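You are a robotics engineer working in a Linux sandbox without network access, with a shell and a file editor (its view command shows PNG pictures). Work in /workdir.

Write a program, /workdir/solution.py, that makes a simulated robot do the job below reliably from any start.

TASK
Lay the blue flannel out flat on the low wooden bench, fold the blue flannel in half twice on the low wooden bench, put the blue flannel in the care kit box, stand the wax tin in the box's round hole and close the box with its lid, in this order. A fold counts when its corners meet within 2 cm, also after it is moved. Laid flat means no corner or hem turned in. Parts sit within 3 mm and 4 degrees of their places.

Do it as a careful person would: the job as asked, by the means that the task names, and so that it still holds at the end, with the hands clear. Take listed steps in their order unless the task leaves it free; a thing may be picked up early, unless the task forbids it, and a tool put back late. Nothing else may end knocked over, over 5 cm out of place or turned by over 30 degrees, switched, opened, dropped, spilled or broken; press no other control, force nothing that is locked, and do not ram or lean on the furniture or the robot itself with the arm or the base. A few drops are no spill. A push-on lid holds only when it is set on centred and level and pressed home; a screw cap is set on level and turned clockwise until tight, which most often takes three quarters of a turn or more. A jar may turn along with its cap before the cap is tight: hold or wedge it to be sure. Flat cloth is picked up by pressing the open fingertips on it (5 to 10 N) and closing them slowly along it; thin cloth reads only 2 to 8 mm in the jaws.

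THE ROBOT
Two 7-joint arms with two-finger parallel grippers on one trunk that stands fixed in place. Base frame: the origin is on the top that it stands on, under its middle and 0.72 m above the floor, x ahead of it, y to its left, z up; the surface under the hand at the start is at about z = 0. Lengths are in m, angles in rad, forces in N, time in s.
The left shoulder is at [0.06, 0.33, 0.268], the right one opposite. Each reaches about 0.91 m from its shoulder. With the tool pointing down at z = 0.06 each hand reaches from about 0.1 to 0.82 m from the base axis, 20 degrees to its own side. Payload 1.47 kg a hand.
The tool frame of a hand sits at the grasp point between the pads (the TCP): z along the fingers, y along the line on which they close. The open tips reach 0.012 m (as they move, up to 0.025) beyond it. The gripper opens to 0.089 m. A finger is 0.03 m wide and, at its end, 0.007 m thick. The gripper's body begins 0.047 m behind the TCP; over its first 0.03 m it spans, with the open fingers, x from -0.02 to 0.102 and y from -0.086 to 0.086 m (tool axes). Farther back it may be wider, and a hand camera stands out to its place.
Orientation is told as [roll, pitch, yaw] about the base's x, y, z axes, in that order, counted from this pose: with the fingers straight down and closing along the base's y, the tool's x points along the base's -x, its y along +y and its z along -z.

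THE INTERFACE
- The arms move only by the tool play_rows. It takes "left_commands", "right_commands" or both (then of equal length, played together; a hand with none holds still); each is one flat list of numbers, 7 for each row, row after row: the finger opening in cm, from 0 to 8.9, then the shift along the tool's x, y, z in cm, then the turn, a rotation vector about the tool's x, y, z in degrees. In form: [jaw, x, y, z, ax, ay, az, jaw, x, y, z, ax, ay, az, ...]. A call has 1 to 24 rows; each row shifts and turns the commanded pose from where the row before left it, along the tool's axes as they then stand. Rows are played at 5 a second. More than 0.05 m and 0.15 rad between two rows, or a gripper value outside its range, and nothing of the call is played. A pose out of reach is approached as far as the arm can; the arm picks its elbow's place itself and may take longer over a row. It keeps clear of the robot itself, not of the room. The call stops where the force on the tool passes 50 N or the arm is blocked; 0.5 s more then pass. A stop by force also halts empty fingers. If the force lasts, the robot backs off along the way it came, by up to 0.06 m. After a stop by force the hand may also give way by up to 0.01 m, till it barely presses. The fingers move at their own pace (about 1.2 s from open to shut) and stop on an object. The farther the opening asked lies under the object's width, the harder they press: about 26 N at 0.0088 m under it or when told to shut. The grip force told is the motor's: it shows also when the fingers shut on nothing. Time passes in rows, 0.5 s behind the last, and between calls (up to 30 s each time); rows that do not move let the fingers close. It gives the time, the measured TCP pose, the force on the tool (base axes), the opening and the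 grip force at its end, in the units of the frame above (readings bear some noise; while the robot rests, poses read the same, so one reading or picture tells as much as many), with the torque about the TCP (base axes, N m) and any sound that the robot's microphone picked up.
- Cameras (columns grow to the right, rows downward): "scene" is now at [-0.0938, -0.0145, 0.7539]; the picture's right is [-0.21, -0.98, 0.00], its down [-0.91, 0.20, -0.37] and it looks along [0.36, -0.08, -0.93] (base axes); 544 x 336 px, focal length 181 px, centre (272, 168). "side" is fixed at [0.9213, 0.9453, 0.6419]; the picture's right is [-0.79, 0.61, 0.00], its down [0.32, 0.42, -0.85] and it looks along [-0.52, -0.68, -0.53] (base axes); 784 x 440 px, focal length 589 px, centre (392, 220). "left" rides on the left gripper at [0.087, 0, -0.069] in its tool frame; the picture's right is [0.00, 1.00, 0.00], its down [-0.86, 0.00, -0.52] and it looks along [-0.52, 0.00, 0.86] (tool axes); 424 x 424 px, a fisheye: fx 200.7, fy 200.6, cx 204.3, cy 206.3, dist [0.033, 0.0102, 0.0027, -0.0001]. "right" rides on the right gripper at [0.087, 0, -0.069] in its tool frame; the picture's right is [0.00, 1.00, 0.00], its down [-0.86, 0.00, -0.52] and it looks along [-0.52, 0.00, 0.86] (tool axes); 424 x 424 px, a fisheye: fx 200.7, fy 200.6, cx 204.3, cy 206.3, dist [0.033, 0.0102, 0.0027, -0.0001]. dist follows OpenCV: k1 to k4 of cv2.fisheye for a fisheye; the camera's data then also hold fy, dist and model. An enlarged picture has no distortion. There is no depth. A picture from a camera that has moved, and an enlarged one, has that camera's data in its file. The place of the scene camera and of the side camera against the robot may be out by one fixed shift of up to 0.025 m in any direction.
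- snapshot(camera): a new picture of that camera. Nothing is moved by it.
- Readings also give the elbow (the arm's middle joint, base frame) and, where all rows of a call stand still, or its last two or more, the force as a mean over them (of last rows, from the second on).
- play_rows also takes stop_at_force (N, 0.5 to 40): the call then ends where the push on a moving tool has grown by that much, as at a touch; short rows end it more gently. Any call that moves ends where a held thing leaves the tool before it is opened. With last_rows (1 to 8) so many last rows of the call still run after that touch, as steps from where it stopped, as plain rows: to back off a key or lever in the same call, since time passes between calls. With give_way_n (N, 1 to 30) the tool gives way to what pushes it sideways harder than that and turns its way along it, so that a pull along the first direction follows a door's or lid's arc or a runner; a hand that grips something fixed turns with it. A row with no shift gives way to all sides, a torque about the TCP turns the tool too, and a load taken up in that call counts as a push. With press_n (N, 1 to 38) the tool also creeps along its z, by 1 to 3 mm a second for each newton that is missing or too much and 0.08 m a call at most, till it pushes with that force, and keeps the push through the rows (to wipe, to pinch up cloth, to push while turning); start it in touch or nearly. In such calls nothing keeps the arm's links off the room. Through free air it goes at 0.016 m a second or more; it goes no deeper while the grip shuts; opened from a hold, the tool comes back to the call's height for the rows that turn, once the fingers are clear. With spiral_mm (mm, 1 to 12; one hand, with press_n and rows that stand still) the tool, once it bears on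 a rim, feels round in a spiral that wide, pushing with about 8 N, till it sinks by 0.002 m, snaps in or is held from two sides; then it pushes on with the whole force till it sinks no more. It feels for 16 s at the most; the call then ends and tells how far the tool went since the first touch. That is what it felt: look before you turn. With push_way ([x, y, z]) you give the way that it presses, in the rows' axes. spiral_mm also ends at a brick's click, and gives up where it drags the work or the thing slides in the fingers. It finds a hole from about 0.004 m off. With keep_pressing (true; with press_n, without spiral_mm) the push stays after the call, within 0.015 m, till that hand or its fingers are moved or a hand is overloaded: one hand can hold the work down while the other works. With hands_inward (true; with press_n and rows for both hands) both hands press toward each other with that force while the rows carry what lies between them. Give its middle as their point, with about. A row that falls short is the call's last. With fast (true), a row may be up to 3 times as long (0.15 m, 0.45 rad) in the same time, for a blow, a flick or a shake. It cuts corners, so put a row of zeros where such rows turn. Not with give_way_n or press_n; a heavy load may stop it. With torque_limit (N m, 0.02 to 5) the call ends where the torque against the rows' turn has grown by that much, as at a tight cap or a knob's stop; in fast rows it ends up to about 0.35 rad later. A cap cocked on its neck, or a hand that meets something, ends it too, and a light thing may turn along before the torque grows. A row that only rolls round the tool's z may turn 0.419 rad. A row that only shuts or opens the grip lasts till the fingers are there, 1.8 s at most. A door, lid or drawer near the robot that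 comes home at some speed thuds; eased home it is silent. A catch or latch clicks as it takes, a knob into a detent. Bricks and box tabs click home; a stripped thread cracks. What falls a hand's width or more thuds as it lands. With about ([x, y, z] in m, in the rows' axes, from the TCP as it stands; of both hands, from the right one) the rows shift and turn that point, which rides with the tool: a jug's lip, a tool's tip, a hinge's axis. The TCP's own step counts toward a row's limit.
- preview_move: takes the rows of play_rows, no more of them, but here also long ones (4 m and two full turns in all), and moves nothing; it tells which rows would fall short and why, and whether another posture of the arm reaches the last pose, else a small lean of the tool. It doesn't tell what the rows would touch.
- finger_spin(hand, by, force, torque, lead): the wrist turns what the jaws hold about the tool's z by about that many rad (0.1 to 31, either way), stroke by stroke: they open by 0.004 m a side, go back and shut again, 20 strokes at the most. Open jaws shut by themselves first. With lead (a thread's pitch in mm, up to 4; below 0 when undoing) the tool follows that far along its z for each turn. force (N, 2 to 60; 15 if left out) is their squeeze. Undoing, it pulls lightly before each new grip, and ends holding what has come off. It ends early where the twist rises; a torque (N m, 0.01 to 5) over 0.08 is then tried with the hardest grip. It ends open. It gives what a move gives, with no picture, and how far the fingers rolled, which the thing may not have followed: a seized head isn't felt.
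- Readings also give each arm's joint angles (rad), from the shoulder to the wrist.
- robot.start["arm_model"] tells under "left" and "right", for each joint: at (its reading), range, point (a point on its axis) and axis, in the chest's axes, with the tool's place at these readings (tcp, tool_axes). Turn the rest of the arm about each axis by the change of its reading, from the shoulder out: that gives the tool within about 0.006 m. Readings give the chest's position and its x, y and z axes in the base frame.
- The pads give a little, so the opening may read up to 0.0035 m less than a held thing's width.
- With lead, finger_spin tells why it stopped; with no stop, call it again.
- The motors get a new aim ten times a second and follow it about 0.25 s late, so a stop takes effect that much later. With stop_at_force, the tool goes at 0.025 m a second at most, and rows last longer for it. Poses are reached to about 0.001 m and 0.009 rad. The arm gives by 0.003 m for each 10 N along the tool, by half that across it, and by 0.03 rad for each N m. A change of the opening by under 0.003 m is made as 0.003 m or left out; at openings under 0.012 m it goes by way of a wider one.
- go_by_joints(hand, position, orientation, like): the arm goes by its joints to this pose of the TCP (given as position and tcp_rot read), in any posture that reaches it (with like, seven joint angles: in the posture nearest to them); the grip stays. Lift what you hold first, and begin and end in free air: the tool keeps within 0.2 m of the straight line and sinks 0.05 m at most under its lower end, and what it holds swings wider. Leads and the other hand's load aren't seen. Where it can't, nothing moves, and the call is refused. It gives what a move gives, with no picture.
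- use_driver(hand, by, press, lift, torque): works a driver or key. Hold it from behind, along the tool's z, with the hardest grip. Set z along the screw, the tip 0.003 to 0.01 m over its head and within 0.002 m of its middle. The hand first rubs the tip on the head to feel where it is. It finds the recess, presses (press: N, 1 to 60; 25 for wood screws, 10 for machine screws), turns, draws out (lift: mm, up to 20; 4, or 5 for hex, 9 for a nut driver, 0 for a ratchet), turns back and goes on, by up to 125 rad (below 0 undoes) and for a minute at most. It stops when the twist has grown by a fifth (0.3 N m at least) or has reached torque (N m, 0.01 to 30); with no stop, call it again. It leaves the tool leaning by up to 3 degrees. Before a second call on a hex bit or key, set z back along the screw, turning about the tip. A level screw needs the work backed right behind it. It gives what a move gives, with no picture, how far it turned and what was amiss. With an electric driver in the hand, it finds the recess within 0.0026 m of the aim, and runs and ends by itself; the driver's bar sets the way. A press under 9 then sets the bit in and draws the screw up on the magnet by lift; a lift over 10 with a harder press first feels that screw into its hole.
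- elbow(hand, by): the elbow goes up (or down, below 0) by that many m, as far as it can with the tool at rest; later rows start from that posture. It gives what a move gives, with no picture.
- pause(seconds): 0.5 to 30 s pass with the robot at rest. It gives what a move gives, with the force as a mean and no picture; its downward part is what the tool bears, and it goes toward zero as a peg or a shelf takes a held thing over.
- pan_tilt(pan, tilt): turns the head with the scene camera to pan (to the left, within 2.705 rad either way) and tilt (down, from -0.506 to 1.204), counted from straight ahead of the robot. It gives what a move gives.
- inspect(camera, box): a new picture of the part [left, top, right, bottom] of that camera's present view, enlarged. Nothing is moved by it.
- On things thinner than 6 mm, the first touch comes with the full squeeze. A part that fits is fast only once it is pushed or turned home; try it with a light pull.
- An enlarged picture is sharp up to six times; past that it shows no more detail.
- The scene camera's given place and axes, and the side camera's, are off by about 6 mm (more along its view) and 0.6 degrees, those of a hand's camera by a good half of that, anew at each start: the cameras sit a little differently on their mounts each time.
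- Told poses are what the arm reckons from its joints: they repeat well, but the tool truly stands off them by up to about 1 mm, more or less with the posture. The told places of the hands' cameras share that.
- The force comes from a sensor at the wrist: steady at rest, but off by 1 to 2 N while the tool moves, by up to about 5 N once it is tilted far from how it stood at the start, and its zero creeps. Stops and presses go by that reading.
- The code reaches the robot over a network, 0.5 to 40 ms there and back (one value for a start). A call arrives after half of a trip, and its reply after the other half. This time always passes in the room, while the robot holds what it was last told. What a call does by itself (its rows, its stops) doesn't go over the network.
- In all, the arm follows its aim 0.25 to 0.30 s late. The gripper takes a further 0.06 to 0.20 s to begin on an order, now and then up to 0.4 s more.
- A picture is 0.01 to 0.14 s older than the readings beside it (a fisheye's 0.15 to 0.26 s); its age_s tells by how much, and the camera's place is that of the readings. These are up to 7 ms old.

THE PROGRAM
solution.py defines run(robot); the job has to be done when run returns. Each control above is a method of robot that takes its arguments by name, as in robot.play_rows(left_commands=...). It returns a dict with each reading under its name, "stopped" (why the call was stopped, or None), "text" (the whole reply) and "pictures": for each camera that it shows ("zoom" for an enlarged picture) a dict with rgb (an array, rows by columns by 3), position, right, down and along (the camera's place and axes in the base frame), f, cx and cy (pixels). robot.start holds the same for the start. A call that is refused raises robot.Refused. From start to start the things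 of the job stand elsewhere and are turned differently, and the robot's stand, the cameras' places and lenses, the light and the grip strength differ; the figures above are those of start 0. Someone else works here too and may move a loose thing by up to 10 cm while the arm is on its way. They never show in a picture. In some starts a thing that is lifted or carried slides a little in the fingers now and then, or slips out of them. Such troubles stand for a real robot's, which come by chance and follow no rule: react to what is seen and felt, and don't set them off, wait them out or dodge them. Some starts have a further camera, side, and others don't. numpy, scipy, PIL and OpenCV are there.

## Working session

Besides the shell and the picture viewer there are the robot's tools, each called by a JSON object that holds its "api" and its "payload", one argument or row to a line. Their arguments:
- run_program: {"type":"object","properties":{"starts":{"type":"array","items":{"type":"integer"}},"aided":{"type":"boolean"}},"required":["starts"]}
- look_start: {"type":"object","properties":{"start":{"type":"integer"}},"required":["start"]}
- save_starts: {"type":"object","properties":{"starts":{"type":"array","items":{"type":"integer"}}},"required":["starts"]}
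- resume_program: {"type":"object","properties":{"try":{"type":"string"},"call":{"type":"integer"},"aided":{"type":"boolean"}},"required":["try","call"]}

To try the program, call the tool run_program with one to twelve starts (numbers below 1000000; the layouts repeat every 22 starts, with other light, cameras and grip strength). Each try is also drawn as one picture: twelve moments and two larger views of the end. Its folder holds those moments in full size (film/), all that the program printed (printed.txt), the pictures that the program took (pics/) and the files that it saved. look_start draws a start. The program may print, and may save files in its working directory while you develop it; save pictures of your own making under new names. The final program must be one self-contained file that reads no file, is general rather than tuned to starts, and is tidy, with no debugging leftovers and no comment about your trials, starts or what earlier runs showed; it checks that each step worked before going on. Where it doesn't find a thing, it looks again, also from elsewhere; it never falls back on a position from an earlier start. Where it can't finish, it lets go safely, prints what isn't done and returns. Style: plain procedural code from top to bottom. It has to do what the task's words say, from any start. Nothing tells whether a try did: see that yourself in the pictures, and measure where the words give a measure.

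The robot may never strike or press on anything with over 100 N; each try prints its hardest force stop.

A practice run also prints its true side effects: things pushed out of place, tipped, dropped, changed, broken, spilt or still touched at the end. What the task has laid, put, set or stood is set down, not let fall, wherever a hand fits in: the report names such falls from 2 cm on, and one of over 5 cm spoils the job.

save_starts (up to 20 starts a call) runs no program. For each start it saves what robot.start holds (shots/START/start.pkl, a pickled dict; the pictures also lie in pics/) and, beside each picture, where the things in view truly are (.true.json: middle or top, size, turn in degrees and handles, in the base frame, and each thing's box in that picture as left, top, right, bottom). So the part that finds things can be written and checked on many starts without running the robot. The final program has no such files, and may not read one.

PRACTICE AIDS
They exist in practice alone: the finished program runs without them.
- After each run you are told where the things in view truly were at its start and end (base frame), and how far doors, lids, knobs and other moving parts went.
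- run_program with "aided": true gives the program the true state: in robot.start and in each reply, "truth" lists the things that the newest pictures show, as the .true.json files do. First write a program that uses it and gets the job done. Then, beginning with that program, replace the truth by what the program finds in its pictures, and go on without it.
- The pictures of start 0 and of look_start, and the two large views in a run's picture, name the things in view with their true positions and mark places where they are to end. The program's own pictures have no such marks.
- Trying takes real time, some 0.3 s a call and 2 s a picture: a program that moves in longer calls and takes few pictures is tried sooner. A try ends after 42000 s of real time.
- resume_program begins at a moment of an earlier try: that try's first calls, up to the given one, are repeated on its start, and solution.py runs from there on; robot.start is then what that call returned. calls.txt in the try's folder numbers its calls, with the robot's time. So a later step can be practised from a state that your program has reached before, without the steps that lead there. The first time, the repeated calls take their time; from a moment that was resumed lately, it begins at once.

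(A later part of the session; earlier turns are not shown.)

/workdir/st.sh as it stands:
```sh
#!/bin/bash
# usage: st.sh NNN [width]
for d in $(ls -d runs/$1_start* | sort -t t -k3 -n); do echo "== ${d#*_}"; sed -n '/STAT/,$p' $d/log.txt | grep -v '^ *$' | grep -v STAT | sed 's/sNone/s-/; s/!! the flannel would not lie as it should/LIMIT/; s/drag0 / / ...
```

```bash
cd /workdir; cat src/rigid.py src/rigidact.py
```

```text
# ---------------------------------------------------------------- seeing the box, the lid and the tin
# A place is [x, y, yaw, z, tilt about its x, tilt about its y]. The box's own y points to the end with the round hole.

BOX = np.array([0.212, 0.282])   # the lid has the same outline
RIM, WALL, INSERT, FLOOR = 0.044, 0.006, 0.015, 0.005
HOLE = np.array([0.0, 0.1, INSERT - RIM])
LID_TOP, LID_SEATED = 0.010, 0.048
TIN_RADIUS, TIN_TOP, HOLE_RADIUS = 0.026, 0.032, 0.027
TIN_RINGS = (0.0205, TIN_RADIUS)
MAST_RADIUS = 0.07               # of the foot of the mast that carries the robot's head
YELLOW, BLUISH = np.array([-1.0, 2.0, -1.0]), np.array([-1.0, 0.0, 1.0])
MAPLE = YELLOW + [0, 0.25, 0]
BENCH = np.zeros(3)              # the logarithm of the bench's colour


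def learn_bench(pics):
    colours = []
    for pic in pics:
        image, valid, _ = top_view(pic, pic["position"], 0.25, 0.0, 0.005)
        colours.append(np.log(image[valid] + 3))
    colours = np.vstack(colours)
    level = colours.mean(1, keepdims=True)
    BENCH[:] = np.median(colours - level, 0) + np.median(level)


def mosaic(pics, centre, half, z, cell):
    """The colours of a plane against the bench's, each cell from the picture that sees it most steeply."""
    best, colour = 0.0, 0.0
    for pic in pics:
        image, valid, points = top_view(pic, centre, half, z, cell)
        valid &= segment_gap(pic["position"][:2], points[..., :2], np.zeros(2), np.zeros(2)) > MAST_RADIUS
        steep = valid / np.linalg.norm(points - pic["position"], axis=-1)
        colour = np.where((steep > best)[..., None], np.log(cv2.GaussianBlur(image, (0, 0), 0.7) + 3) - BENCH, colour)
        best = np.maximum(best, steep)
    return colour.astype(np.float32), points


def ramp(value, low, high):
    return np.clip((value - low) / (high - low), 0, 1).astype(np.float32)


def mean_over(grid, patch):
    return cv2.filter2D(grid.astype(np.float32), -1, (patch / patch.sum()).astype(np.float32), borderType=cv2.BORDER_CONSTANT)


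def patch_axes(half, cell, yaw):
    steps = np.arange(-round(half / cell), round(half / cell) + 1) * cell
    xy = np.stack(np.meshgrid(steps, steps, indexing="ij"), -1)
    return xy @ heading(yaw), xy @ left_of(heading(yaw))


def stands_out(value, u, v, out, band):
    """By how much the value inside an outline passes the one outside it, on nearly all sides. out: the distance from the outline."""
    sector = np.floor(np.arctan2(v, u) / (np.pi / 4)) % 8
    steps = np.sort([mean_over(value, (sector == k) & (out > -band) & (out < 0)) - mean_over(value, (sector == k) & (out > 0) & (out < band))
                     for k in range(8)], 0)
    return np.maximum(np.minimum(steps[:7].mean(0), 2 * steps[2]), 0)


def best_of(scores, points, yaws, z, least):
    k, i, j = np.unravel_index(np.argmax(scores), np.shape(scores))
    log("rough", points[i, j], scores[k][i, j])
    return np.r_[points[i, j, :2], yaws[k], z, 0, 0] if scores[k][i, j] > least else None


def rough_lid(pics, centre, half, z):
    """A maple rectangle with a brass knob in its middle."""
    colour, points = mosaic(pics, centre, half, z, 0.005)
    brass = ramp(colour @ YELLOW, 0.35, 0.6) * ramp(colour[..., 0], -0.9, -0.5)
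    knob = cv2.dilate(cv2.blur(brass, (2, 2)), np.ones((11, 11)))
    yaws, scores = np.radians(np.arange(0, 180, 5)), []
    for yaw in yaws:
        u, v = patch_axes(0.21, 0.005, yaw)
        out = np.maximum(np.abs(u) - BOX[0] / 2, np.abs(v) - BOX[1] / 2)
        scores.append(stands_out(np.clip(colour @ MAPLE, -0.3, 0.5), u, v, out, 0.02) * (0.3 + 0.7 * knob))
    return best_of(scores, points, yaws, z, 0.08)


def lining(colour):
    """How far a colour is the green of the felt or the blue of the flannel."""
    return ramp(colour[..., 1] - colour[..., 0], 0.17, 0.27)


def rough_box(pics, centre, half, z):
    """A square of green felt, or of flannel, with a strip of maple along one side."""
    colour, points = mosaic(pics, centre, half, z / 3, 0.005)
    felt = lining(colour)
    wood = ramp(colour @ MAPLE, 0.0, 0.2) * (1 - felt)
    yaws, scores = np.radians(np.arange(0, 360, 5)), []
    for yaw in yaws:
        u, v = patch_axes(0.21, 0.005, yaw)
        out = np.maximum(np.abs(u), np.abs(v + 0.035)) - 0.1
        square = mean_over(felt, out < 0) - mean_over(felt, (out > 0) & (out < 0.025))
        scores.append(np.maximum(square, 0) * np.sqrt(mean_over(wood, (np.abs(u) < 0.1) & (np.abs(v - 0.1) < 0.035)).clip(0, 1)))
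    return best_of(scores, points, yaws, z, 0.3)


def ringed(colour, cell, radii):
    """For each cell, how well the edges around it run along circles of these radii, on all sides."""
    u, v = patch_axes(0.032, cell, 0)
    angle, ring = np.arctan2(v, u), sum(np.exp(-((np.hypot(u, v) - radius) / (2 * cell)) ** 2) for radius in radii)
    slope = cv2.Sobel(colour, -1, 0, 1) + 1j * cv2.Sobel(colour, -1, 1, 0)
    twice = (slope**2).sum(2) / ((np.abs(slope) ** 2).sum(2) + 0.12)
    quarters = [ring * (np.floor(angle / (np.pi / 2)) % 4 == k) for k in range(4)]
    scores = [sum(cv2.filter2D(part, -1, quarter * wave / quarter.sum()) for part, wave in ((twice.real, np.cos(2 * angle)), (twice.imag, np.sin(2 * angle))))
              for quarter in quarters]
    return np.sort(scores, 0)[:3].mean(0)


def rough_tin(pics, centre, half, z):
    """A ringed disc of bare metal, which is less brown than the wood around it."""
    colour, points = mosaic(pics, centre, half, z, 0.002)
    u, v = patch_axes(0.04, 0.002, 0)
    metal = stands_out(np.clip(colour @ BLUISH, -0.4, 0.4), u, v, np.hypot(u, v) - TIN_RADIUS, 0.01)
    return best_of([ringed(colour, 0.002, TIN_RINGS) * ramp(metal, 0.02, 0.1)], points, [0], z, 0.33)


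def fit_rings(pics, place, radii=TIN_RINGS, lifts=(0.0,)):
    """The middle of the tin's top or of the hole, within 2 cm of a place, and how plainly it shows."""
    best = place, 0.0
    for lift in lifts:
        image, _, points = top_view(min(pics, key=lambda pic: np.linalg.norm(pic["position"][:2] - place[:2])), place, 0.052, place[3] + lift, 0.0005)
        score = ringed(np.log(cv2.GaussianBlur(image, (0, 0), 1.0) + 3), 0.0005, radii)[64:-64, 64:-64]
        x, y, z = points[64:-64, 64:-64].reshape(-1, 3)[score.argmax()]
        best = max(best, (np.array([x, y, 0, z, 0, 0]), score.max() / 0.6), key=lambda found: found[1])
    return best


def placed(place, local):
    """Points given in a thing's own axes, in the base frame."""
    turn = Rot.from_euler("z", place[2]) * Rot.from_rotvec([place[4], place[5], 0])
    return np.asarray(local, float) @ turn.as_matrix().T + place[[0, 1, 3]]


def rectangle_edges(size):
    """Points along the sides of a rectangle, and their outward normals."""
    points, normals = [], []
    for normal in ([1, 0], [0, 1], [-1, 0], [0, -1]):
        way = left_of(np.array(normal))
        reach = np.abs(way) @ size / 2 - 0.012
        for along in np.linspace(-reach, reach, 22):
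            points.append([*(normal * size / 2 + along * way), 0])
            normals.append([*normal, 0])
    return np.array(points), np.array(normals, float)


def find_steps(pic, points, normals, reach, tint):
    """For each point, the pixel nearby along its normal where the tint falls most sharply."""
    along = np.arange(-reach - 0.004, reach + 0.004, 0.0004)
    across = np.cross(normals, [0, 0, 1])[:, None, None] * np.linspace(-0.002, 0.002, 3)[:, None]
    uv = project(pic, points[:, None, None] + normals[:, None, None] * along[:, None, None] + across)
    colours = np.stack([map_coordinates(pic["rgb"][..., c].astype(float), [uv[..., 1], uv[..., 0]], order=1).mean(2) for c in range(3)], -1)
    step = -gaussian_filter1d(np.log(colours + 3) @ tint, min(1.5 + 300 * reach, 4.0), axis=1, order=1)
    top = step[:, 10:-10].argmax(1) + 10
    offsets = [along[k] + 0.0004 * np.clip(peak_offset(*row[k - 1:k + 2]), -1, 1) for row, k in zip(step, top)]
    seen = clear_view(pic, uv[:, [10, -10], 1]).all(1)
    return project(pic, points + normals * np.array(offsets)[:, None]), seen, step.max(1) > 0.003


def fit_edges(pics, place, edges, tint, free, reaches):
    """Moves a place till the thing's edges lie where the pictures show them. edges gives their points and normals, in the
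    thing's axes, for a camera's eye in those axes; the rows of free are the changes allowed. Returns the place and the share of the edges in view that agree."""
    place = np.array(place, float)
    for reach in reaches:
        local, normals, eyes, ways, in_view = [], [], [], [], 0
        for pic in pics:
            origin, eye = placed(place, [0, 0, 0]), frame(pic)[0]
            axes = placed(place, np.eye(3)) - origin
            points, outward = edges(axes @ (eye - origin))
            pixels, seen, clear = find_steps(pic, placed(place, points), outward @ axes, reach, tint)
            use, in_view = seen & clear, in_view + seen.sum()
            local, normals = local + list(points[use]), normals + list(outward[use])
            eyes, ways = eyes + [eye] * use.sum(), ways + list(rays(pic, pixels[use])[1])
        if len(local) < 10:
            return place, 0.0

        def misfit(change):
            trial = place + change @ free
            axes = placed(trial, np.eye(3)) - placed(trial, [0, 0, 0])
            gap, way = (np.array(eyes) - placed(trial, local)) @ axes.T, np.array(ways) @ axes.T
            return ((gap - way * gap[:, 2:] / way[:, 2:]) * normals).sum(1) * 1000

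        change = np.zeros(len(free))
        for scale in (400 * reach, 150 * reach + 0.3):
            change = least_squares(misfit, change, loss="cauchy", f_scale=scale, x_scale=0.01).x
        off = misfit(change)
        place += change @ free
    log("fit", place, len(off), in_view, "bias", np.median(off).round(2), "scatter", np.median(np.abs(off)).round(2))
    return place, (np.abs(off) < 2).sum() / in_view


def hollow(edges, eye, depth):
    """The edges of a hollow where its floor meets the walls that the eye sees, and along the top of the others."""
    points, normals = edges
    points[:, 2] -= depth * (((eye - points) * normals).sum(1) < 0)
    return points, normals


def box_edges(eye):
    """The dark walls against the floor inside and against the bench outside, with the normals pointing into the walls."""
    inner, outer = rectangle_edges(BOX - 2 * WALL), rectangle_edges(BOX)
    inner = hollow(inner, eye, RIM - np.where(inner[0][:, 1] > 0.068, INSERT, FLOOR))
    outer = hollow((outer[0], -outer[1]), eye, RIM)
    return np.vstack([inner[0], outer[0]]), np.vstack([inner[1], outer[1]])


def fit_box(pics, place):
    return fit_edges(pics, place, box_edges, YELLOW, np.eye(6)[:3], (0.016, 0.007, 0.003))


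def fit_lid(pics, place, free=np.eye(6)[:3], reaches=(0.016, 0.007, 0.002)):
    return fit_edges(pics, place, lambda eye: rectangle_edges(BOX), MAPLE, free, reaches)

# ---------------------------------------------------------------- handling the tin and the lid

def grasp(grip, least, most):
    """Comes down on a thing, shuts the left hand on it and checks its width."""
    must(move({"left": changed(grip, z=grip[2] + 0.03)}))
    must(move({"left": grip}, step=0.01, stop_at_force=8))
    must(move({"left": changed(grip, jaw=0)}, rest=2))
    note_bite(["left"])
    if not least < width("left") < most:
        raise Trouble("the fingers missed")


def carry(name, path, **options):
    """Moves what the left hand holds; should it slip out, it is looked for where the hand then was."""
    stopped = move({"left": path}, **options)
    AT[name][:3] = measured("left")[[0, 1, 3]]
    must(stopped)


def seat(goal):
    """Lowers what the left hand holds to the goal, feeling for the way in if it meets an edge. Returns how far it stays above."""
    must(move({"left": changed(goal, z=goal[2] + 0.014)}, step=0.02, rest=1))
    move({"left": changed(goal, z=goal[2] - 0.004)}, step=0.002, stop_at_force=4)
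    STAT.append("touch%.1f" % (1000 * (measured("left")[2] - goal[2])))
    if measured("left")[2] > goal[2] + 0.002:
        play({"left": [measured("left")] * 3}, press_n=8, spiral_mm=5)
        STAT.append("spiral%.1f" % (1000 * (measured("left")[2] - goal[2])))
    return measured("left")[2] - goal[2]


def release():
    p = changed(measured("left"), jaw=width("left") + 0.022)
    must(move({"left": p}, rest=2))
    must(move({"left": leaned("left", changed(p, z=max(p[2] + 0.05, 0.1), toward=(0, 0)))}, step=0.02))


def height_at(xy, about, yaw, press=0, rub=0.0):
    """Presses on a top with the shut fingertips and tells how high it is. One that is too high is rubbed round, so that it drops in."""
    p = leaned("left", pose(xy, about, yaw, 0))
    travel({"left": changed(p, z=about + 0.06)})
    must(move({"left": changed(p, z=about + 0.016)}, step=0.01, jaw_step=0.02, rest=1))
    move({"left": changed(p, z=about - 0.008)}, step=0.002, stop_at_force=3)
    top = measured("left")[2]
    STAT.append("top%.1f" % (1000 * top))
    if press and (top > about + 0.0015 or not rub):
        turns = np.arange(0, 7.1, np.pi / 4) if rub else np.zeros(4)
        play({"left": [changed(p, xy=xy + by, z=top) for by in [0, 0, *(rub * heading(turns)), 0, 0]]}, press_n=press)
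        top = min(top, measured("left")[2] + 0.0003 * press)
        STAT.append("pressed%.1f" % (1000 * top))
    must(move({"left": changed(p, z=about + 0.06, jaw=0.02)}, step=0.02))
    return top


def tin_turn(end_yaw):
    """The hand's yaw at the tin: with the camera away from the mast and the fingers clear of the box."""
    tin, box = AT["tin"][:2], footprint("box")
    if point_gaps(tin, box) < 0:
        return end_yaw
    wanted = end_yaw + wrap(angle_of(-tin) - end_yaw) * (point_gaps(tin, box) > 0.1)
    yaws = within_turn("left", tin, wanted + np.radians(np.arange(-90, 91, 10)))
    return yaws[(np.minimum(shapes_gap(rectangle(tin, yaws, (0.03, 0.125)), box), 0.012) - 0.001 * np.abs(yaws - wanted)).argmax()]


def place_tin():
    """Tells whether the tin stands in the hole; if not, carries it there, low over the bench."""
    end_yaw = best_turn("left", pose(AT["box"], 0.1, AT["box"][2] + np.pi / 2, 0), 2 * np.pi)[3]
    locate("box", end_yaw)
    hole, outward = placed(AT["box"], HOLE), left_of(heading(AT["box"][2]))
    end_yaw += wrap(angle_of(outward) - end_yaw)
    locate("tin", tin_turn(end_yaw))
    tin, top, yaw = AT["tin"][:2].copy(), TIN_TOP, tin_turn(end_yaw)
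    gap = point_gaps(tin, footprint("box"))
    boxed = gap < 0
    if boxed:
        top = height_at(tin, TIN_TOP + FLOOR, end_yaw, 4 * (np.linalg.norm(tin - hole[:2]) < 0.008), 0.005)
        STAT.append("tin off%.1f" % (1000 * np.linalg.norm(tin - hole[:2])))
        if top < TIN_TOP + FLOOR + 0.0015 and np.linalg.norm(tin - hole[:2]) < 0.012:
            return True
    grip = pose(tin, top - 0.014 - 0.005 * (not boxed), yaw, 0.078)
    must(move({"left": changed(grip, z=0.08)}))
    grasp(grip, 0.046, 0.056)
    ready = pose(hole[:2] + 0.087 * outward, 0.03, end_yaw, 0)
    if boxed:
        path = [changed(grip, z=0.07, jaw=0), changed(ready, z=0.07)]
    else:
        clear = tin + unit(tin - AT["box"][:2]) * 1.5 * max(0.07 - gap, 0)
        along = heading(AT["box"][2]) * np.clip((clear - ready[:2]) @ heading(AT["box"][2]), -0.19, 0.19)
        path = [changed(grip, z=0.03, jaw=0), changed(grip, xy=clear, z=0.03, jaw=0), changed(ready, xy=ready[:2] + along)]
    carry("tin", path + [ready], step=0.03, rest=1)
    TAG[0] = "tin held"
    pic, hand = picture("left"), measured("left")
    held, plain = fit_rings([pic], np.r_[hand[:2], 0, hand[2] + top - grip[2]], lifts=np.arange(-0.008, 0.005, 0.002))
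    hole, plainer = fit_rings([pic], np.r_[hole[:2], 0, INSERT], (HOLE_RADIUS,))
    foot = held[3] - TIN_TOP - hand[2]
    STAT.append("held x%.1f z%.1f s%.2f/%.2f" % ((held[:2] - hand[:2]) @ outward * 1000, foot * 1000, plain, plainer))
    if min(plain, plainer) < 0.5 or np.linalg.norm(held[:2] - hand[:2]) > 0.0055:
        raise Trouble("the tin has slid in the fingers")
    goal = leaned("left", pose(hole[:2] + hand[:2] - held[:2], FLOOR - foot, hand[3], 0))
    carry("tin", [changed(p, z=RIM + 0.005 - foot) for p in (ready, goal)], step=0.035)
    seat(goal)
    release()
    return False


def lid_turns():
    """The hand's yaws at the lid and at the box, with the lid's short side along the hand's x."""
    options = []
    for k, m in product(range(-4, 3), range(-4, 3)):
        path = [pose(AT["lid"], 0.1, AT["lid"][2] + k * np.pi, 0), pose(AT["box"], 0.1, AT["box"][2] + m * np.pi, 0)]
        options.append((10 * min(wrist_room("left", path), 0.9) - abs(path[1][3] - path[0][3]), path[0][3], path[1][3]))
    return max(options)[1:]


def see_lid():
    """Measures the lid from two places, with its height and its tilt. Returns the hand's yaw at the lid."""
    pic = locate("lid", lid_turns()[0])
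    TAG[0] = "lid close"
    yaw = lid_turns()[0]
    near = look_from("left", leaned("left", pose(AT["lid"], AT["lid"][3] + 0.11, yaw, OPEN)))
    lid, share = fit_lid([pic, near], AT["lid"], np.eye(6))
    check("lid", lid, share)
    if share < 0.5:
        raise Trouble("the lid is not where it was")
    AT["lid"] = lid
    return lid_turns()[0]


def place_lid():
    """Tells whether the lid sits on the box; if not, sets it on, or else down in front of the box for a new start."""
    if point_gaps(AT["lid"][:2], footprint("box")) > 0.05:
        locate("box", lid_turns()[1])
    yaw, lid = see_lid(), AT["lid"].copy()
    end_yaw, on_bench = lid_turns()[1], lid[3] < LID_TOP + 0.005
    STAT.append("lid z%.1f t%.1f" % (1000 * lid[3], np.degrees(np.hypot(*lid[4:]))))
    if abs(lid[3] - LID_SEATED) < 0.008 and np.hypot(*lid[4:]) < 0.05:
        spot = lid[:2] + 0.04 * unit(SHOULDER["left"] - lid[:2])
        if height_at(spot, LID_SEATED, angle_of(lid[:2] - spot) - np.pi / 2, 12) < LID_SEATED + 0.0018:
            return True
    grip = leaned("left", pose(placed(lid, [0, 0, 0.005]), max(lid[3], LID_TOP) + 0.005 if not on_bench else LID_TOP + 0.005, yaw, 0.06))
    must(move({"left": changed(grip, z=grip[2] + 0.06)}))
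    grasp(grip, 0.012, 0.028)
    toward = heading(AT["box"][2]) * np.sign(heading(AT["box"][2]) @ AT["box"][:2])
    ready = pose(AT["box"][:2] - 0.27 * toward, 0.035, end_yaw, 0)
    goal = leaned("left", pose(AT["box"], LID_SEATED + 0.005, end_yaw, 0))
    if on_bench:
        carry("lid", [changed(grip, z=0.035, jaw=0), ready], step=0.025, turn=0.08, rest=1)
        TAG[0] = "lid held"
        pic, hand = picture("left"), measured("left")
        held, share = fit_lid([pic], np.r_[hand[:2], hand[3], hand[2] - 0.005, 0, 0], np.vstack([np.r_[heading(hand[3]), 0, 0, 0, 0], np.eye(6)[2:5]]),
                              (0.007, 0.002))
        check("lid", held, share)
        off = held[:2] - hand[:2]
        STAT.append("held x%.1f z%.1f a%.1f s%.2f" % (off @ heading(hand[3]) * 1000, (held[3] - hand[2] + 0.005) * 1000, np.degrees(held[2] - hand[3]), share))
        if share < 0.75 or held[3] < hand[2] - 0.009 or np.linalg.norm(off) > 0.005:
            raise Trouble("the lid has slid in the fingers")
        goal = changed(goal, xy=goal[:2] - off, yaw=end_yaw - held[2] + hand[3])
        carry("lid", [changed(ready, z=0.09), changed(goal, z=0.09)], step=0.03)
        if seat(goal) < 0.0035:
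            AT["lid"] = np.r_[AT["box"][:3], LID_SEATED, 0, 0]
            release()
            return False
    carry("lid", [changed(measured("left"), z=0.095), changed(ready, z=0.095), ready], step=0.025)
    AT["lid"][3:] = LID_TOP, 0, 0
    free_hands()
    return False


def persist(step, what):
    """Repeats a step till it finds its work done."""
    for _ in range(V["tries"]):
        try:
            if step():
                return
        except Trouble as trouble:
            note_trouble(trouble)
            free_hands()
    raise Trouble(what)
```

```bash
cd /workdir; cp -r src src_048; ./st.sh 048 260 | cut -c1-260 | head -170
```

```text
== start1
 31s s- a0.30 [102 116] o0.29 z60: (l2* r3)drag37 tease l2(60,50):70 tease r3(60,30):54 share0.99 
 70s s- a0.43 [131 138 207 215] o0.44 z44: (l2* r3) (60,60)z0.0 l2.9 (60,60)z-0.1 r2.6 span262 
 137s s- a0.97 D14/16 [278 289 289 293] o0.96 z15: hem0 295 lx:40/rx:30 
 158s s0 a1.00 D14/12 [288 289 295 295] o0.99 z9: diag 13 in45 pull8.3 
 178s s0 a1.01 D-1/-3 [288 294 296 298] o0.99 z7: way-51 turn-7 tip0.35 l2.9/r2.9 sym-131,-130,124,132 l2.9/r2.9 
 217s s1 a0.52 [2 6] o0.51 z10: hem l way-6 turn-45 tip0.55 
   d10 r0.30 l3.8/r3.8 sym127,-133,-132,121 l3.8/r3.8 
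 262s s- a0.28 [23] o0.27 z28: 0(9 1 z2) 1(6 -7 z1) 2(-14 2 z1) 3(-1 5 z6) askew0.0/1.1 peel171/106 skim l2.9/r2.9 span114 LIMIT
== start2
 32s s- a0.28 [ 89 100] o0.28 z64: (l2* r3)drag12 tease l2(22,24):70 tease r3(60,44):60 share0.99 
 69s s- a0.31 [90 99] o0.32 z47: (l2* r3) tease l2(48,16):70 
 96s s- a0.40 [ 96 133 196 211] o0.40 z43: (l2* r3) (54,16)z0.6 l6.3 (60,60)z-0.1 r2.8 span260 
 160s s- a0.84 [207 274 288 295] o0.83 z32: (l1* r0) (60,60)z0.5 l2.8 (60,60)z0.3 r2.4 span257 
 223s s- a0.99 D9/11 [284 286 291 295] o0.97 z10: hem0 297 lx:37/rx:37 
 245s s0 a1.00 D8/8 [291 292 292 293] o1.00 z9: diag 13 in45 pull7.1 LIMIT
== start3
 32s s- a0.30 [ 97 108] o0.29 z58: (l2* r3)drag34 tease l2(60,28):70 tease r3(60,18):70 share0.61 
 67s s- a0.35 [118 119] o0.34 z57: (l2* rx)drag206 tease l2(28,54):70 
 94s s- a0.38 [108 120 178 191] o0.36 z48: (l2* r3) (28,60)z0.3 l2.9 (38,46)z0.1 r7.9 span264 
 161s s- a0.89 D36/29 [244 263 289 292] o0.86 z24: hem0 297 lx:74/rx:20 
 184s s- a0.99 D32/29 [269 290 293 293] o0.96 z18: hem1 273 lx:0/rx:41 
 204s s- a1.00 D26/21 [278 289 291 296] o0.97 z11: hem2 296 lx:28/rx:28 
 228s s0 a1.00 D26/19 [283 289 295 297] o0.97 z9: diag 13 in45 pull10.7 LIMIT
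== start4
 32s s- a0.30 [101 109] o0.30 z57: (l2* r3) tease l2(60,50):70 
 60s s- a0.38 [107 113] o0.38 z47: (l2* r3) (60,60)z0.2 l2.3 (60,60)z0.0 r2.9 span262 
 129s s- a0.97 D20/15 [275 284 286 293] o0.95 z14: hem0 304 lx:45/rx:31 
 150s s0 a0.99 D14/14 [284 287 293 295] o0.97 z8: diag 13 in45 pull9.0 
 170s s0 a1.01 D-1/-2 [289 293 296 296] o1.00 z7: way-56 turn-15 tip0.35 l2.3/r2.9 sym-130,-132,124,132 l2.3/r2.9 
 214s s1 a0.52 [2 4] o0.52 z8: hem l way-3 turn-38 tip0.55 
   d10 r0.30 l4.1/r4.1 sym134,-131,-131,131 l4.1/r4.1 
 260s s2 a0.27 [29] o0.27 z23: 0(8 6 z1) 1(4 1 z2) 2(-16 -9 z1) 3(5 2 z17) dress5  F-0.4 LIMIT
== start5
 32s s- a0.28 [ 76 111] o0.28 z54: (l2* r3)drag36 tease r3(60,32):46 
 70s s- a0.30 [ 48 111] o0.30 z55: (l2* r3) (60,46)z-0.2 l3.2 (42,60)z0.5 r2.6 span245 
 136s s- a0.96 D27/26 [276 288 288 290] o0.95 z12: hem0 277 lx:31/rx:31 
 156s s0 a0.99 D22/20 [287 289 292 294] o0.98 z8: diag 13 in45 pull11.0 
 180s s0 a1.00 D1/0 [291 293 294 297] o1.00 z6: way-53 turn-7 tip0.35 l2.9/r2.9 sym-132,-141,119,131 l2.9/r2.9 
 221s s- a0.53 [17 32] o0.54 z15: askew0.0/0.0 peel127/246 skim l2.6/r2.6 span254 LIMIT
== start8
 34s s- a0.33 [ 95 110] o0.33 z54: (l2* r3) tease l2(60,30):58 
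 61s s- a0.37 [108 115] o0.37 z52: (l2* r3) (60,38)z0.0 l2.7 (60,60)z-0.3 r2.7 span261 
 129s s- a0.90 D30/24 [264 267 282 294] o0.88 z30: hem0 290 lx:55/rx:32 
 151s s0 a0.99 D27/24 [282 288 291 294] o0.98 z11: diag 13 in45 pull12.3 
 170s s0 a1.00 D3/-0 [289 292 293 295] o0.99 z10: way-49 turn-7 tip0.35 l3.2/r2.7 sym-131,-133,126,126 l2.7/r2.7 
 211s s1 a0.52 [6 7] o0.52 z11: hem l way3 turn-38 tip0.55 
   d13 r0.20 l4.4 l9.2/r5.6 sym129,-131,-132,125 l5.2/r3.6 
 261s s2 a0.28 [13] o0.27 z26: 0(6 2 z2) 1(3 -6 z2) 2(-5 2 z1) 3(-4 2 z9) dress5  F-0.7 LIMIT
== start9
 30s s- a0.30 [ 95 109] o0.30 z62: (l2* r3)drag25 tease l2(38,32):70 
 58s s- a0.35 [106 108] o0.36 z47: (l2* r3) (60,60)z0.6 l2.9 (60,60)z-0.1 r2.9 span257 
 130s s- a0.97 D24/17 [277 284 287 293] o0.96 z14: hem0 304 lx:21/rx:29 
 151s s0 a0.99 D17/16 [286 287 293 294] o0.98 z7: diag 13 in45 pull9.7 
 170s s0 a1.00 D-2/-1 [289 293 293 295] o0.99 z8: way-52 turn-15 tip0.35 l2.9/r2.9 sym-131,-131,125,129 l2.9/r2.9 
 210s s1 a0.52 [2 4] o0.51 z10: hem l way-6 turn-45 tip0.55 
   d10 r0.30 l4.1/r3.2 sym131,-134,-134,130 l4.1/r2.9 
 253s s2 a0.27 [17] o0.26 z21: 0(7 2 z2) 1(3 -3 z1) 2(-9 -3 z1) 3(-1 5 z6) dress5  F0.6 LIMIT
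== start10
 30s s- a0.32 [ 96 108] o0.32 z53: (l2 r3*) tease l2(60,34):70 tease r3(60,44):70 share0.51 
 66s s- a0.35 [111 114] o0.35 z49: (l2* r3) tease l2(28,38):62 
 93s s- a0.34 [110 114] o0.33 z48: (l2* r3) (34,42)z0.6 l3.2 (60,40)z-0.1 r2.7 span267 
 160s s- a0.89 D28/28 [242 286 289 291] o0.88 z32: hem0 291 lx:28/rx:6 
 181s s- a0.94 D28/30 [269 284 292 292] o0.93 z22: (l1* r0) (60,60)z0.1 l2.7 (60,60)z-0.3 r2.4 span251 LIMIT
== start11
 31s s- a0.30 [ 78 107] o0.30 z55: (l2* r3) tease l2(60,34):70 
 60s s- a0.38 [104 104] o0.39 z47: (l2* r3) (60,60)z-0.1 l2.7 (60,60)z0.4 r2.7 span245 
 131s s- a0.97 D19/18 [277 281 290 291] o0.97 z14: hem0 297 lx:42/rx:40 
 151s s0 a0.99 D16/13 [286 289 294 295] o0.99 z7: diag 13 in45 pull8.6 
 170s s0 a1.01 D3/1 [291 295 296 296] o1.00 z7: way-59 turn-15 tip0.35 l2.7/r2.7 sym-132,-130,126,130 l2.7/r2.7 
 211s s1 a0.52 [3 5] o0.52 z10: hem l way-6 turn-38 tip0.55 
   d13 r0.20 l4.0 l4.5/r2.7 sym125,-131,-132,117 l4.5/r2.7 
 258s s- a0.28 [22] o0.26 z35: 0(10 -1 z3) 1(3 -5 z2) 2(-5 -5 z1) 3(-8 10 z3) askew0.0/1.1 peel173/97 skim l2.5/r2.7 span93 LIMIT
== start13
 32s s- a0.29 [ 97 117] o0.28 z55: (l2* r3)drag38 tease l2(60,24):70 tease r3(60,44):70 share0.64 
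 65s s- a0.37 [112 124 142 208] o0.36 z55: (l2* r3) (44,56)z0.0 l3.2 (60,60)z-0.3 r2.9 span267 
 131s s- a0.96 D18/13 [274 284 290 295] o0.93 z16: hem0 306 lx:43/rx:43 
 152s s0 a1.00 D21/20 [288 289 293 294] o0.99 z7: diag 13 in45 pull10.8 
 170s s0 a1.00 D0/-2 [291 293 294 294] o0.99 z7: way-54 turn-7 tip0.35 l2.9/r2.9 sym-132,-130,127,129 l2.9/r2.9 
 210s s1 a0.52 [2 5] o0.51 z12: hem l way13 turn-22 tip0.55 
   d13 r0.20 l5.6/r3.6 sym133,-133,-134,128 l5.6/r3.6 
 258s s2 a0.27 [17] o0.26 z19: 0(7 4 z3) 1(2 -4 z2) 2(-9 -1 z1) 3(0 1 z7) dress5  F0.0 LIMIT
== start16
 32s s- a0.25 [ 89 118] o0.25 z54: (l2* r3)drag62 tease l2(24,58):70 tease r3(60,50):70 share0.84 refused 
 70s s- a0.41 [105 126 198 202] o0.41 z44: (l2* r3) (60,58)z0.1 l2.7 (60,60)z0.0 r2.7 span262 
 145s s- a0.96 D19/24 [277 284 288 288] o0.96 z15: hem0 290 lx:29/rx:42 
 166s s0 a1.00 D12/12 [286 288 295 296] o0.98 z8: diag 13 in45 pull8.4 
 185s s0 a1.01 D-1/-0 [289 294 296 296] o1.00 z8: way-53 turn-15 tip0.35 l2.7/r2.7 sym-131,-130,126,129 l2.7/r2.7 
 224s s1 a0.52 [3 4] o0.51 z9: hem l way7 turn-30 tip0.55 
   d13 r0.20 l3.3 l3.3/r3.6 sym132,-130,-129,131 
   d13 r0.20 l3.3 l4.5/r5.7 sym134,-129,-128,134 l4.5/r3.9 
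 313s s2 a0.27 [20] o0.27 z15: 0(7 1 z2) 1(3 -6 z1) 2(-13 1 z2) 3(4 3 z6) dress5  F-0.2 LIMIT
== start19
 34s s- a0.29 [ 79 113] o0.30 z62: (l2* r3)drag32 (60,60)z0.3 l2.7 (60,58)z-0.2 r2.3 span257 
 102s s- a0.97 D20/19 [276 286 286 292] o0.95 z15: hem0 303 lx:42/rx:42 
 124s s0 a1.00 D21/20 [288 289 295 296] o0.99 z7: diag 13 in45 pull11.0 
 144s s0 a1.00 D-1/-3 [290 291 294 295] o0.98 z6: way-53 turn-7 tip0.35 l2.7/r2.7 sym-131,-130,127,131 l2.7/r2.7 
 184s s1 a0.52 [1 6] o0.51 z10: hem l way14 turn-22 tip0.55 
   d10 r0.30 l4.0/r4.4 sym135,-132,-131,130 l4.0/r4.0 
 232s s2 a0.27 [18] o0.27 z23: 0(7 2 z2) 1(4 -6 z1) 2(-11 4 z2) 3(-0 -1 z10) dress5  F0.3 
 245s s2 a0.27 [18] o0.27 z23: 0(7 2 z2) 1(4 -6 z1) 2(-11 3 z2) 3(0 1 z7) l8.8 l6.1 l3.6 
 271s s2 a0.26 [7] o0.26 z25: 0(3 2 z8) 1(0 -4 z7) 2(-3 2 z7) 3(-1 -1 z13) dress5  F0.4 LIMIT
```

```bash
cd /workdir; cat f2err.py; cat f2data.py | head -60
```

```text
# signed corner places after second folds: f2err.py NNN...
exec(open('/workdir/dev.py').read())
import re,ast
for r in sys.argv[1:]:
 for d in sorted(glob.glob(f'runs/{r}_start*'),key=lambda d:int(d.split('start')[1])):
    prev=None; way=None; V=''
    for l in open(d+'/log.txt'):
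        if "'bias2'" in l: V=re.search(r"'bias2': [\d.]+",l)[0]
        m=re.search(r'landing \[.*\] way (-?\d+)',l)
        if m: way=heading(np.radians(float(m[1])))
        if 'shape' in l: shape=l.split('shape')[1].strip()
        m=re.search(r'(seen \w+|fold landed|box landed|scoop lifted) true (\[\[.*\]\])',l)
        if not m: continue
        oc=np.array(ast.literal_eval(m[2]))
        if np.linalg.norm(oc[:,None]-oc[None],axis=-1).max()<.07 and way is not None:
            q=oc[:,:2]-oc[:,:2].mean(0)
            w=way if oc[:,0].mean()<.55 else heading(np.pi/4)
            print(d[5:],V[9:],l[1:7],m[1][:11].ljust(11),' '.join('%d:(%3.0f %3.0f z%2.0f)'%(k,-1000*q[k]@w,1000*q[k]@left_of(w),1000*oc[k,2]) for k in range(4)),'max %.0f'%(1000*np.linalg.norm(oc[:,None]-oc[None],axis=-1).max()), shape[-32:] if 'seen' in m[1] else '')
exec(open('/workdir/dev.py').read())
import re,ast
rows=[]
for d in sorted(glob.glob('runs/0[234]*_start*'),key=lambda d:(d[5:8],int(d.split('start')[1]))):
    if not os.path.exists(d+'/log.txt'): continue
    txt=open(d+'/log.txt').read(); b=re.search(r"'bias1': (-?[\d.]+)",txt)
    stat=txt[txt.find('STAT'):]
    flat=None; cur=None; way=None; n=0; turn=0
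    for l in txt[:txt.find('STAT')].split('\n'):
        m=re.search(r'landing \[.*\] way (-?\d+) turn (-?\d+)',l)
        if m:
            way=heading(np.radians(float(m[1]))); turn=np.radians(float(m[2]))
            if cur is not None and 'way2' not in cur: cur['way2']=way
            continue
        m=re.search(r'\] seen (\w+) true (\[\[.*\]\])',l)
        if m:
            oc=np.array(ast.literal_eval(m[2]))
            if cur is not None:
                if cur['w']:
                    cur['res']=1000*np.linalg.norm(oc[:,None]-oc[None],axis=-1).max(); cur['oc']=oc; rows.append(cur)
                cur=None
            if m[1]=='0': flat=oc
            elif m[1]=='1' and flat is not None and way is not None:
                w0=np.array([[np.cos(turn),np.sin(turn)],[-np.sin(turn),np.cos(turn)]])@way
                low=np.argsort(-flat[:,:2]@w0)[:2]; up=np.argsort(flat[:,:2]@w0)[:2]
                n+=1
                cur=dict(d=d[5:],n=n,t=float(l[1:7]),b=b[1] if b else '-',prot=1000*(oc[up,:2].mean(0)-oc[low,:2].mean(0))@way,low=low,up=up,w=[],way1=way,before=oc); flat=None
            continue
        m=re.search(r'\] bite (left|right) \[(.*?)\].* w ([\d.]+)',l)
        if m and cur is not None: cur['w'].append((m[1][0],1000*float(m[3]),np.array(m[2].split(),float)))
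pickle.dump(rows,open('/tmp/f2rows.pkl','wb'))
for r in rows:
    hem=min(r['w'][:2],key=lambda x:x[2][:2]@r['way1'])[0]
    ws=[x for x in r['w'] if x[0]==hem]
    ins=1000*(ws[0][2][:2]-r['before'][r['up'],:2].mean(0))@r['way1']
    print(r['d'],r['n'],'b',r['b'],'prot %3.0f'%r['prot'],'in %3.0f'%ins,hem,' '.join('%.1f'%x[1] for x in ws),'| res %.0f'%r['res'])
```

```bash
cd /workdir; cat f2acc.py; python3 f2data.py | tail -120
```

```text
import re,glob,sys,numpy as np,ast
rows=[]
for n in sys.argv[1:]:
  for f in sorted(glob.glob('runs/%s_*/log.txt'%n)):
    L=open(f).read().split('\n')
    for i,l in enumerate(L):
        m=re.search(r'\[ *([\d.]+).*shape share (\S+) \[(.*)\] rect (\S+) (\S+) gap (\S+)',l)
        if m and i+1<len(L) and 'seen' in L[i+1]:
            s=re.search(r'seen (\S+) true (\[\[.*\]\])',L[i+1]); oc=np.array(ast.literal_eval(s.group(2)))
            d=np.sort(np.linalg.norm(oc[:,None]-oc[None],axis=-1)[np.triu_indices(4,1)])*1000
            share,short,long,gap=[float(m.group(k)) for k in (2,4,5,6)]
            if long<0.2 and short>.13 and d[-1]<75 and float(m.group(1))>60: rows.append((d[-1],share,short*1000,long*1000,gap*1000,oc[:,2].max()*1000,oc[:,2].min()*1000,f[5:-8],m.group(1),s.group(1)))
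for r in sorted(rows): print('%3.0f sh%.3f %3.0f %3.0f gap%4.1f z%2.0f/%.0f %s %s %s'%r)
029_start6 1 b - prot  -5 in  18 l 10.7 9.5 2.7 | res 81
032_start5 1 b - prot  -1 in  16 l 78.7 | res 288
033_start0 1 b - prot -22 in  18 l 2.9 2.6 3.5 2.9 | res 288
033_start1 1 b - prot  -2 in  20 l 3.5 11.2 2.9 0.0 3.2 | res 283
033_start2 1 b - prot  -5 in  18 l 3.5 2.8 | res 110
033_start4 1 b - prot  -2 in  17 l 2.3 3.2 2.9 10.7 | res 299
033_start5 1 b - prot  -1 in  18 l 11.5 4.8 4.5 9.9 | res 291
033_start6 1 b - prot  -2 in  16 l 6.0 4.0 | res 13
033_start7 1 b - prot  -1 in  16 l 4.0 11.6 2.3 7.3 3.6 | res 286
033_start9 1 b - prot  -0 in  20 l 2.3 5.2 11.3 3.2 | res 278
037_start0 1 b 0.0015 prot  -4 in   3 l 11.2 10.9 10.9 | res 298
037_start1 1 b 0.0015 prot  -2 in   2 l 10.2 10.9 11.2 | res 293
037_start3 1 b 0.0015 prot   6 in  -6 l 10.8 4.0 4.0 | res 40
037_start4 1 b 0.0015 prot   0 in  -0 l 4.9 4.3 | res 28
037_start5 1 b 0.0015 prot   1 in  -1 l 4.8 4.8 | res 19
037_start7 1 b 0.0015 prot  -2 in   1 l 4.0 4.0 | res 20
037_start8 1 b 0.0015 prot   0 in  -2 l 10.8 10.4 12.4 | res 297
037_start10 1 b 0.0015 prot  -1 in  -1 l 4.8 4.8 | res 26
037_start11 1 b 0.0015 prot  -6 in   2 l 7.5 11.5 4.0 4.0 | res 29
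038_start4 1 b 0.0 prot  -3 in   3 l 12.5 4.9 4.9 | res 31
038_start12 1 b 0.0 prot  -2 in   2 l 4.0 4.0 | res 28
038_start13 1 b 0.0 prot  -3 in   0 l 4.4 4.4 4.4 | res 15
038_start14 1 b 0.0 prot  -1 in  -1 l 12.5 4.9 4.9 | res 28
038_start18 1 b 0.0 prot  -2 in   1 l 4.7 4.7 | res 56
038_start19 1 b 0.0 prot  -1 in  -1 l 4.4 4.0 | res 20
038_start20 1 b 0.0 prot  -4 in   2 l 3.9 3.9 | res 16
039_start2 1 b 0.0 prot  -1 in   0 l 5.3 5.3 | res 11
039_start3 1 b 0.0 prot  -1 in  -2 l 2.9 3.6 3.6 | res 43
039_start6 1 b 0.0 prot  -3 in   1 l 2.5 4.0 4.0 | res 35
039_start9 1 b 0.0 prot  -1 in   2 l 5.2 5.2 | res 12
039_start10 1 b 0.0 prot  -6 in   1 l 4.4 4.0 | res 8
039_start13 1 b 0.0 prot  -3 in   1 l 4.4 4.4 | res 11
039_start16 1 b 0.0 prot   3 in  -3 l 4.5 4.5 | res 21
039_start17 1 b 0.0 prot  -0 in  -2 l 2.3 4.3 4.3 | res 32
039_start18 1 b 0.0 prot  -2 in  -3 l 2.8 4.0 4.0 | res 76
039_start19 1 b 0.0 prot  -4 in   0 l 3.2 4.8 4.4 | res 10
039_start21 1 b 0.0 prot  -2 in  -1 l 3.2 12.0 3.6 3.6 | res 12
040_start2 1 b 0.0 prot  -3 in   9 l 3.5 3.5 | res 11
040_start3 1 b 0.0 prot  -1 in   6 r 5.3 4.8 | res 31
040_start9 1 b 0.0 prot  -3 in   7 r 2.9 2.9 3.2 2.9 | res 67
040_start10 1 b 0.0 prot   1 in   1 l 6.0 4.8 | res 13
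040_start15 1 b 0.0 prot  -1 in   2 l 2.8 4.8 4.8 | res 23
040_start17 1 b 0.0 prot   0 in   4 l 3.3 2.6 | res 98
040_start18 1 b 0.0 prot  -1 in   6 r 3.7 3.7 | res 18
040_start19 1 b 0.0 prot  -3 in   9 l 4.0 3.6 | res 13
040_start21 1 b 0.0 prot  -2 in   4 r 2.9 3.2 2.9 | res 17
043_start3 1 b 0.0 prot  -1 in   9 l 2.9 2.9 2.9 4.0 2.4 | res 86
043_start4 1 b 0.0 prot  -3 in   7 l 4.3 4.3 | res 18
043_start8 1 b 0.0 prot  -3 in   8 l 4.0 3.6 | res 24
043_start10 1 b 0.0 prot   0 in   8 l 4.8 4.8 | res 18
043_start13 1 b 0.0 prot  -2 in   7 l 4.8 4.4 | res 13
043_start15 1 b 0.0 prot  -4 in  11 l 4.8 4.8 | res 15
043_start16 1 b 0.0 prot  -3 in  10 r 3.9 2.7 | res 65
043_start19 1 b 0.0 prot  -2 in   6 l 4.0 3.6 | res 13
043_start20 1 b 0.0 prot   0 in   5 l 3.1 3.9 3.6 | res 17
044_start2 1 b 0.0 prot  -2 in  38 l 0.0 0.0 0.0 0.0 0.0 0.0 | res 295
044_start3 1 b 0.0 prot  -2 in   8 r 2.9 4.0 3.6 | res 23
044_start9 1 b 0.0 prot  -7 in  52 l 0.9 0.0 0.0 0.9 0.0 0.0 | res 294
044_start10 1 b 0.0 prot  -1 in   8 l 4.8 4.8 | res 18
044_start13 1 b 0.0 prot  -3 in  10 l 5.2 4.8 | res 13
044_start16 1 b 0.0 prot  -1 in   7 l 4.8 4.5 | res 18
044_start18 1 b 0.0 prot  -3 in  40 l 1.9 2.8 0.0 3.1 0.0 0.0 | res 298
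044_start19 1 b 0.0 prot  -2 in   7 l 2.7 3.2 2.7 | res 54
044_start20 1 b 0.0 prot  -3 in  10 l 5.6 5.3 | res 12
044_start21 1 b 0.0 prot  -2 in   7 r 6.5 6.5 | res 20
045_start2 1 b 0.0 prot  -3 in  13 l 5.9 2.8 11.5 11.5 11.9 11.2 3.8 11.2 | res 272
045_start3 1 b 0.0 prot  -2 in   9 r 4.3 3.6 4.0 11.5 2.4 11.5 6.0 4.3 | res 268
045_start4 1 b 0.0 prot  -2 in  26 l 4.3 3.5 11.6 4.9 7.5 11.3 11.3 | res 275
045_start8 1 b 0.0 prot  -3 in  23 l 4.0 11.6 11.6 3.6 11.6 12.4 | res 223
045_start9 1 b 0.0 prot  -3 in  28 l 6.4 11.6 8.7 11.3 11.6 3.2 11.9 10.4 | res 250
045_start10 1 b 0.0 prot  -1 in  27 l 5.2 4.8 2.4 4.0 10.4 6.8 4.0 | res 264
045_start13 1 b 0.0 prot  -2 in   8 l 5.2 8.5 11.6 4.4 11.6 11.6 | res 280
045_start13 2 b 0.0 prot  -1 in  12 l 6.4 6.0 | res 11
045_start16 1 b 0.0 prot  -3 in   7 l 2.7 4.5 3.9 11.1 10.8 11.1 11.7 | res 284
045_start16 2 b 0.0 prot  -1 in   9 l 6.0 6.0 | res 11
045_start18 1 b 0.0 prot  -2 in  10 l 2.8 2.8 4.7 6.8 11.5 10.9 4.0 4.0 | res 276
045_start19 1 b 0.0 prot  -4 in  32 l 2.3 2.7 22.1 4.0 12.0 10.5 11.5 | res 278
045_start20 1 b 0.0 prot  -3 in   8 l 3.6 8.1 12.0 12.0 11.5 3.9 | res 275
045_start21 1 b 0.0 prot  -2 in  25 l 3.2 6.0 11.5 11.5 4.0 10.0 | res 262
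046_start0 1 b 0.0 prot  -3 in  12 l 3.5 3.5 | res 40
046_start1 1 b 0.0 prot  -2 in  10 l 11.2 11.2 | res 286
046_start5 1 b 0.0 prot  -2 in   5 l 2.6 3.5 | res 50
046_start6 1 b 0.0 prot   0 in   2 l 11.5 12.0 | res 288
046_start7 1 b 0.0 prot  -2 in   9 l 5.0 5.0 | res 11
046_start11 1 b 0.0 prot  -3 in  12 l 4.5 4.0 | res 26
046_start11 2 b 0.0 prot  -4 in   9 l 4.5 4.5 | res 23
046_start12 1 b 0.0 prot  -3 in  10 l 2.9 4.0 4.0 | res 28
046_start14 1 b 0.0 prot  -3 in  10 l 4.9 4.6 | res 37
046_start14 2 b 0.0 prot  -3 in   8 r 6.5 5.3 | res 23
046_start15 1 b 0.0 prot  -4 in  11 l 4.8 4.4 | res 23
046_start17 1 b 0.0 prot  -3 in  10 l 7.3 4.0 | res 19
046_start22 1 b 0.0 prot  -2 in  11 l 2.3 3.9 3.9 | res 29
046_start22 2 b 0.0 prot  -7 in   7 l 8.5 4.4 | res 24
046_start23 1 b 0.0 prot  -2 in   9 l 3.5 3.5 | res 45
047_start3 1 b - prot  -2 in   6 r 3.6 2.9 | res 84
047_start8 1 b - prot  -2 in  -1 l 4.8 4.8 | res 10
047_start16 1 b - prot  -4 in   5 l 2.7 3.6 3.6 | res 28
048_start1 1 b - prot  -4 in  17 l 3.8 3.8 | res 23
048_start4 1 b - prot  -2 in  18 l 4.1 4.1 | res 29
048_start8 1 b - prot  -1 in  18 l 4.4 9.2 5.2 | res 13
048_start9 1 b - prot  -1 in  18 l 4.1 4.1 | res 17
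048_start11 1 b - prot  -3 in  20 l 4.0 4.5 4.5 | res 22
048_start13 1 b - prot  -3 in  19 l 5.6 5.6 | res 17
048_start16 1 b - prot  -2 in  18 l 3.3 3.3 3.3 4.5 4.5 | res 20
048_start19 1 b - prot  -3 in  14 l 4.0 4.0 | res 18
```

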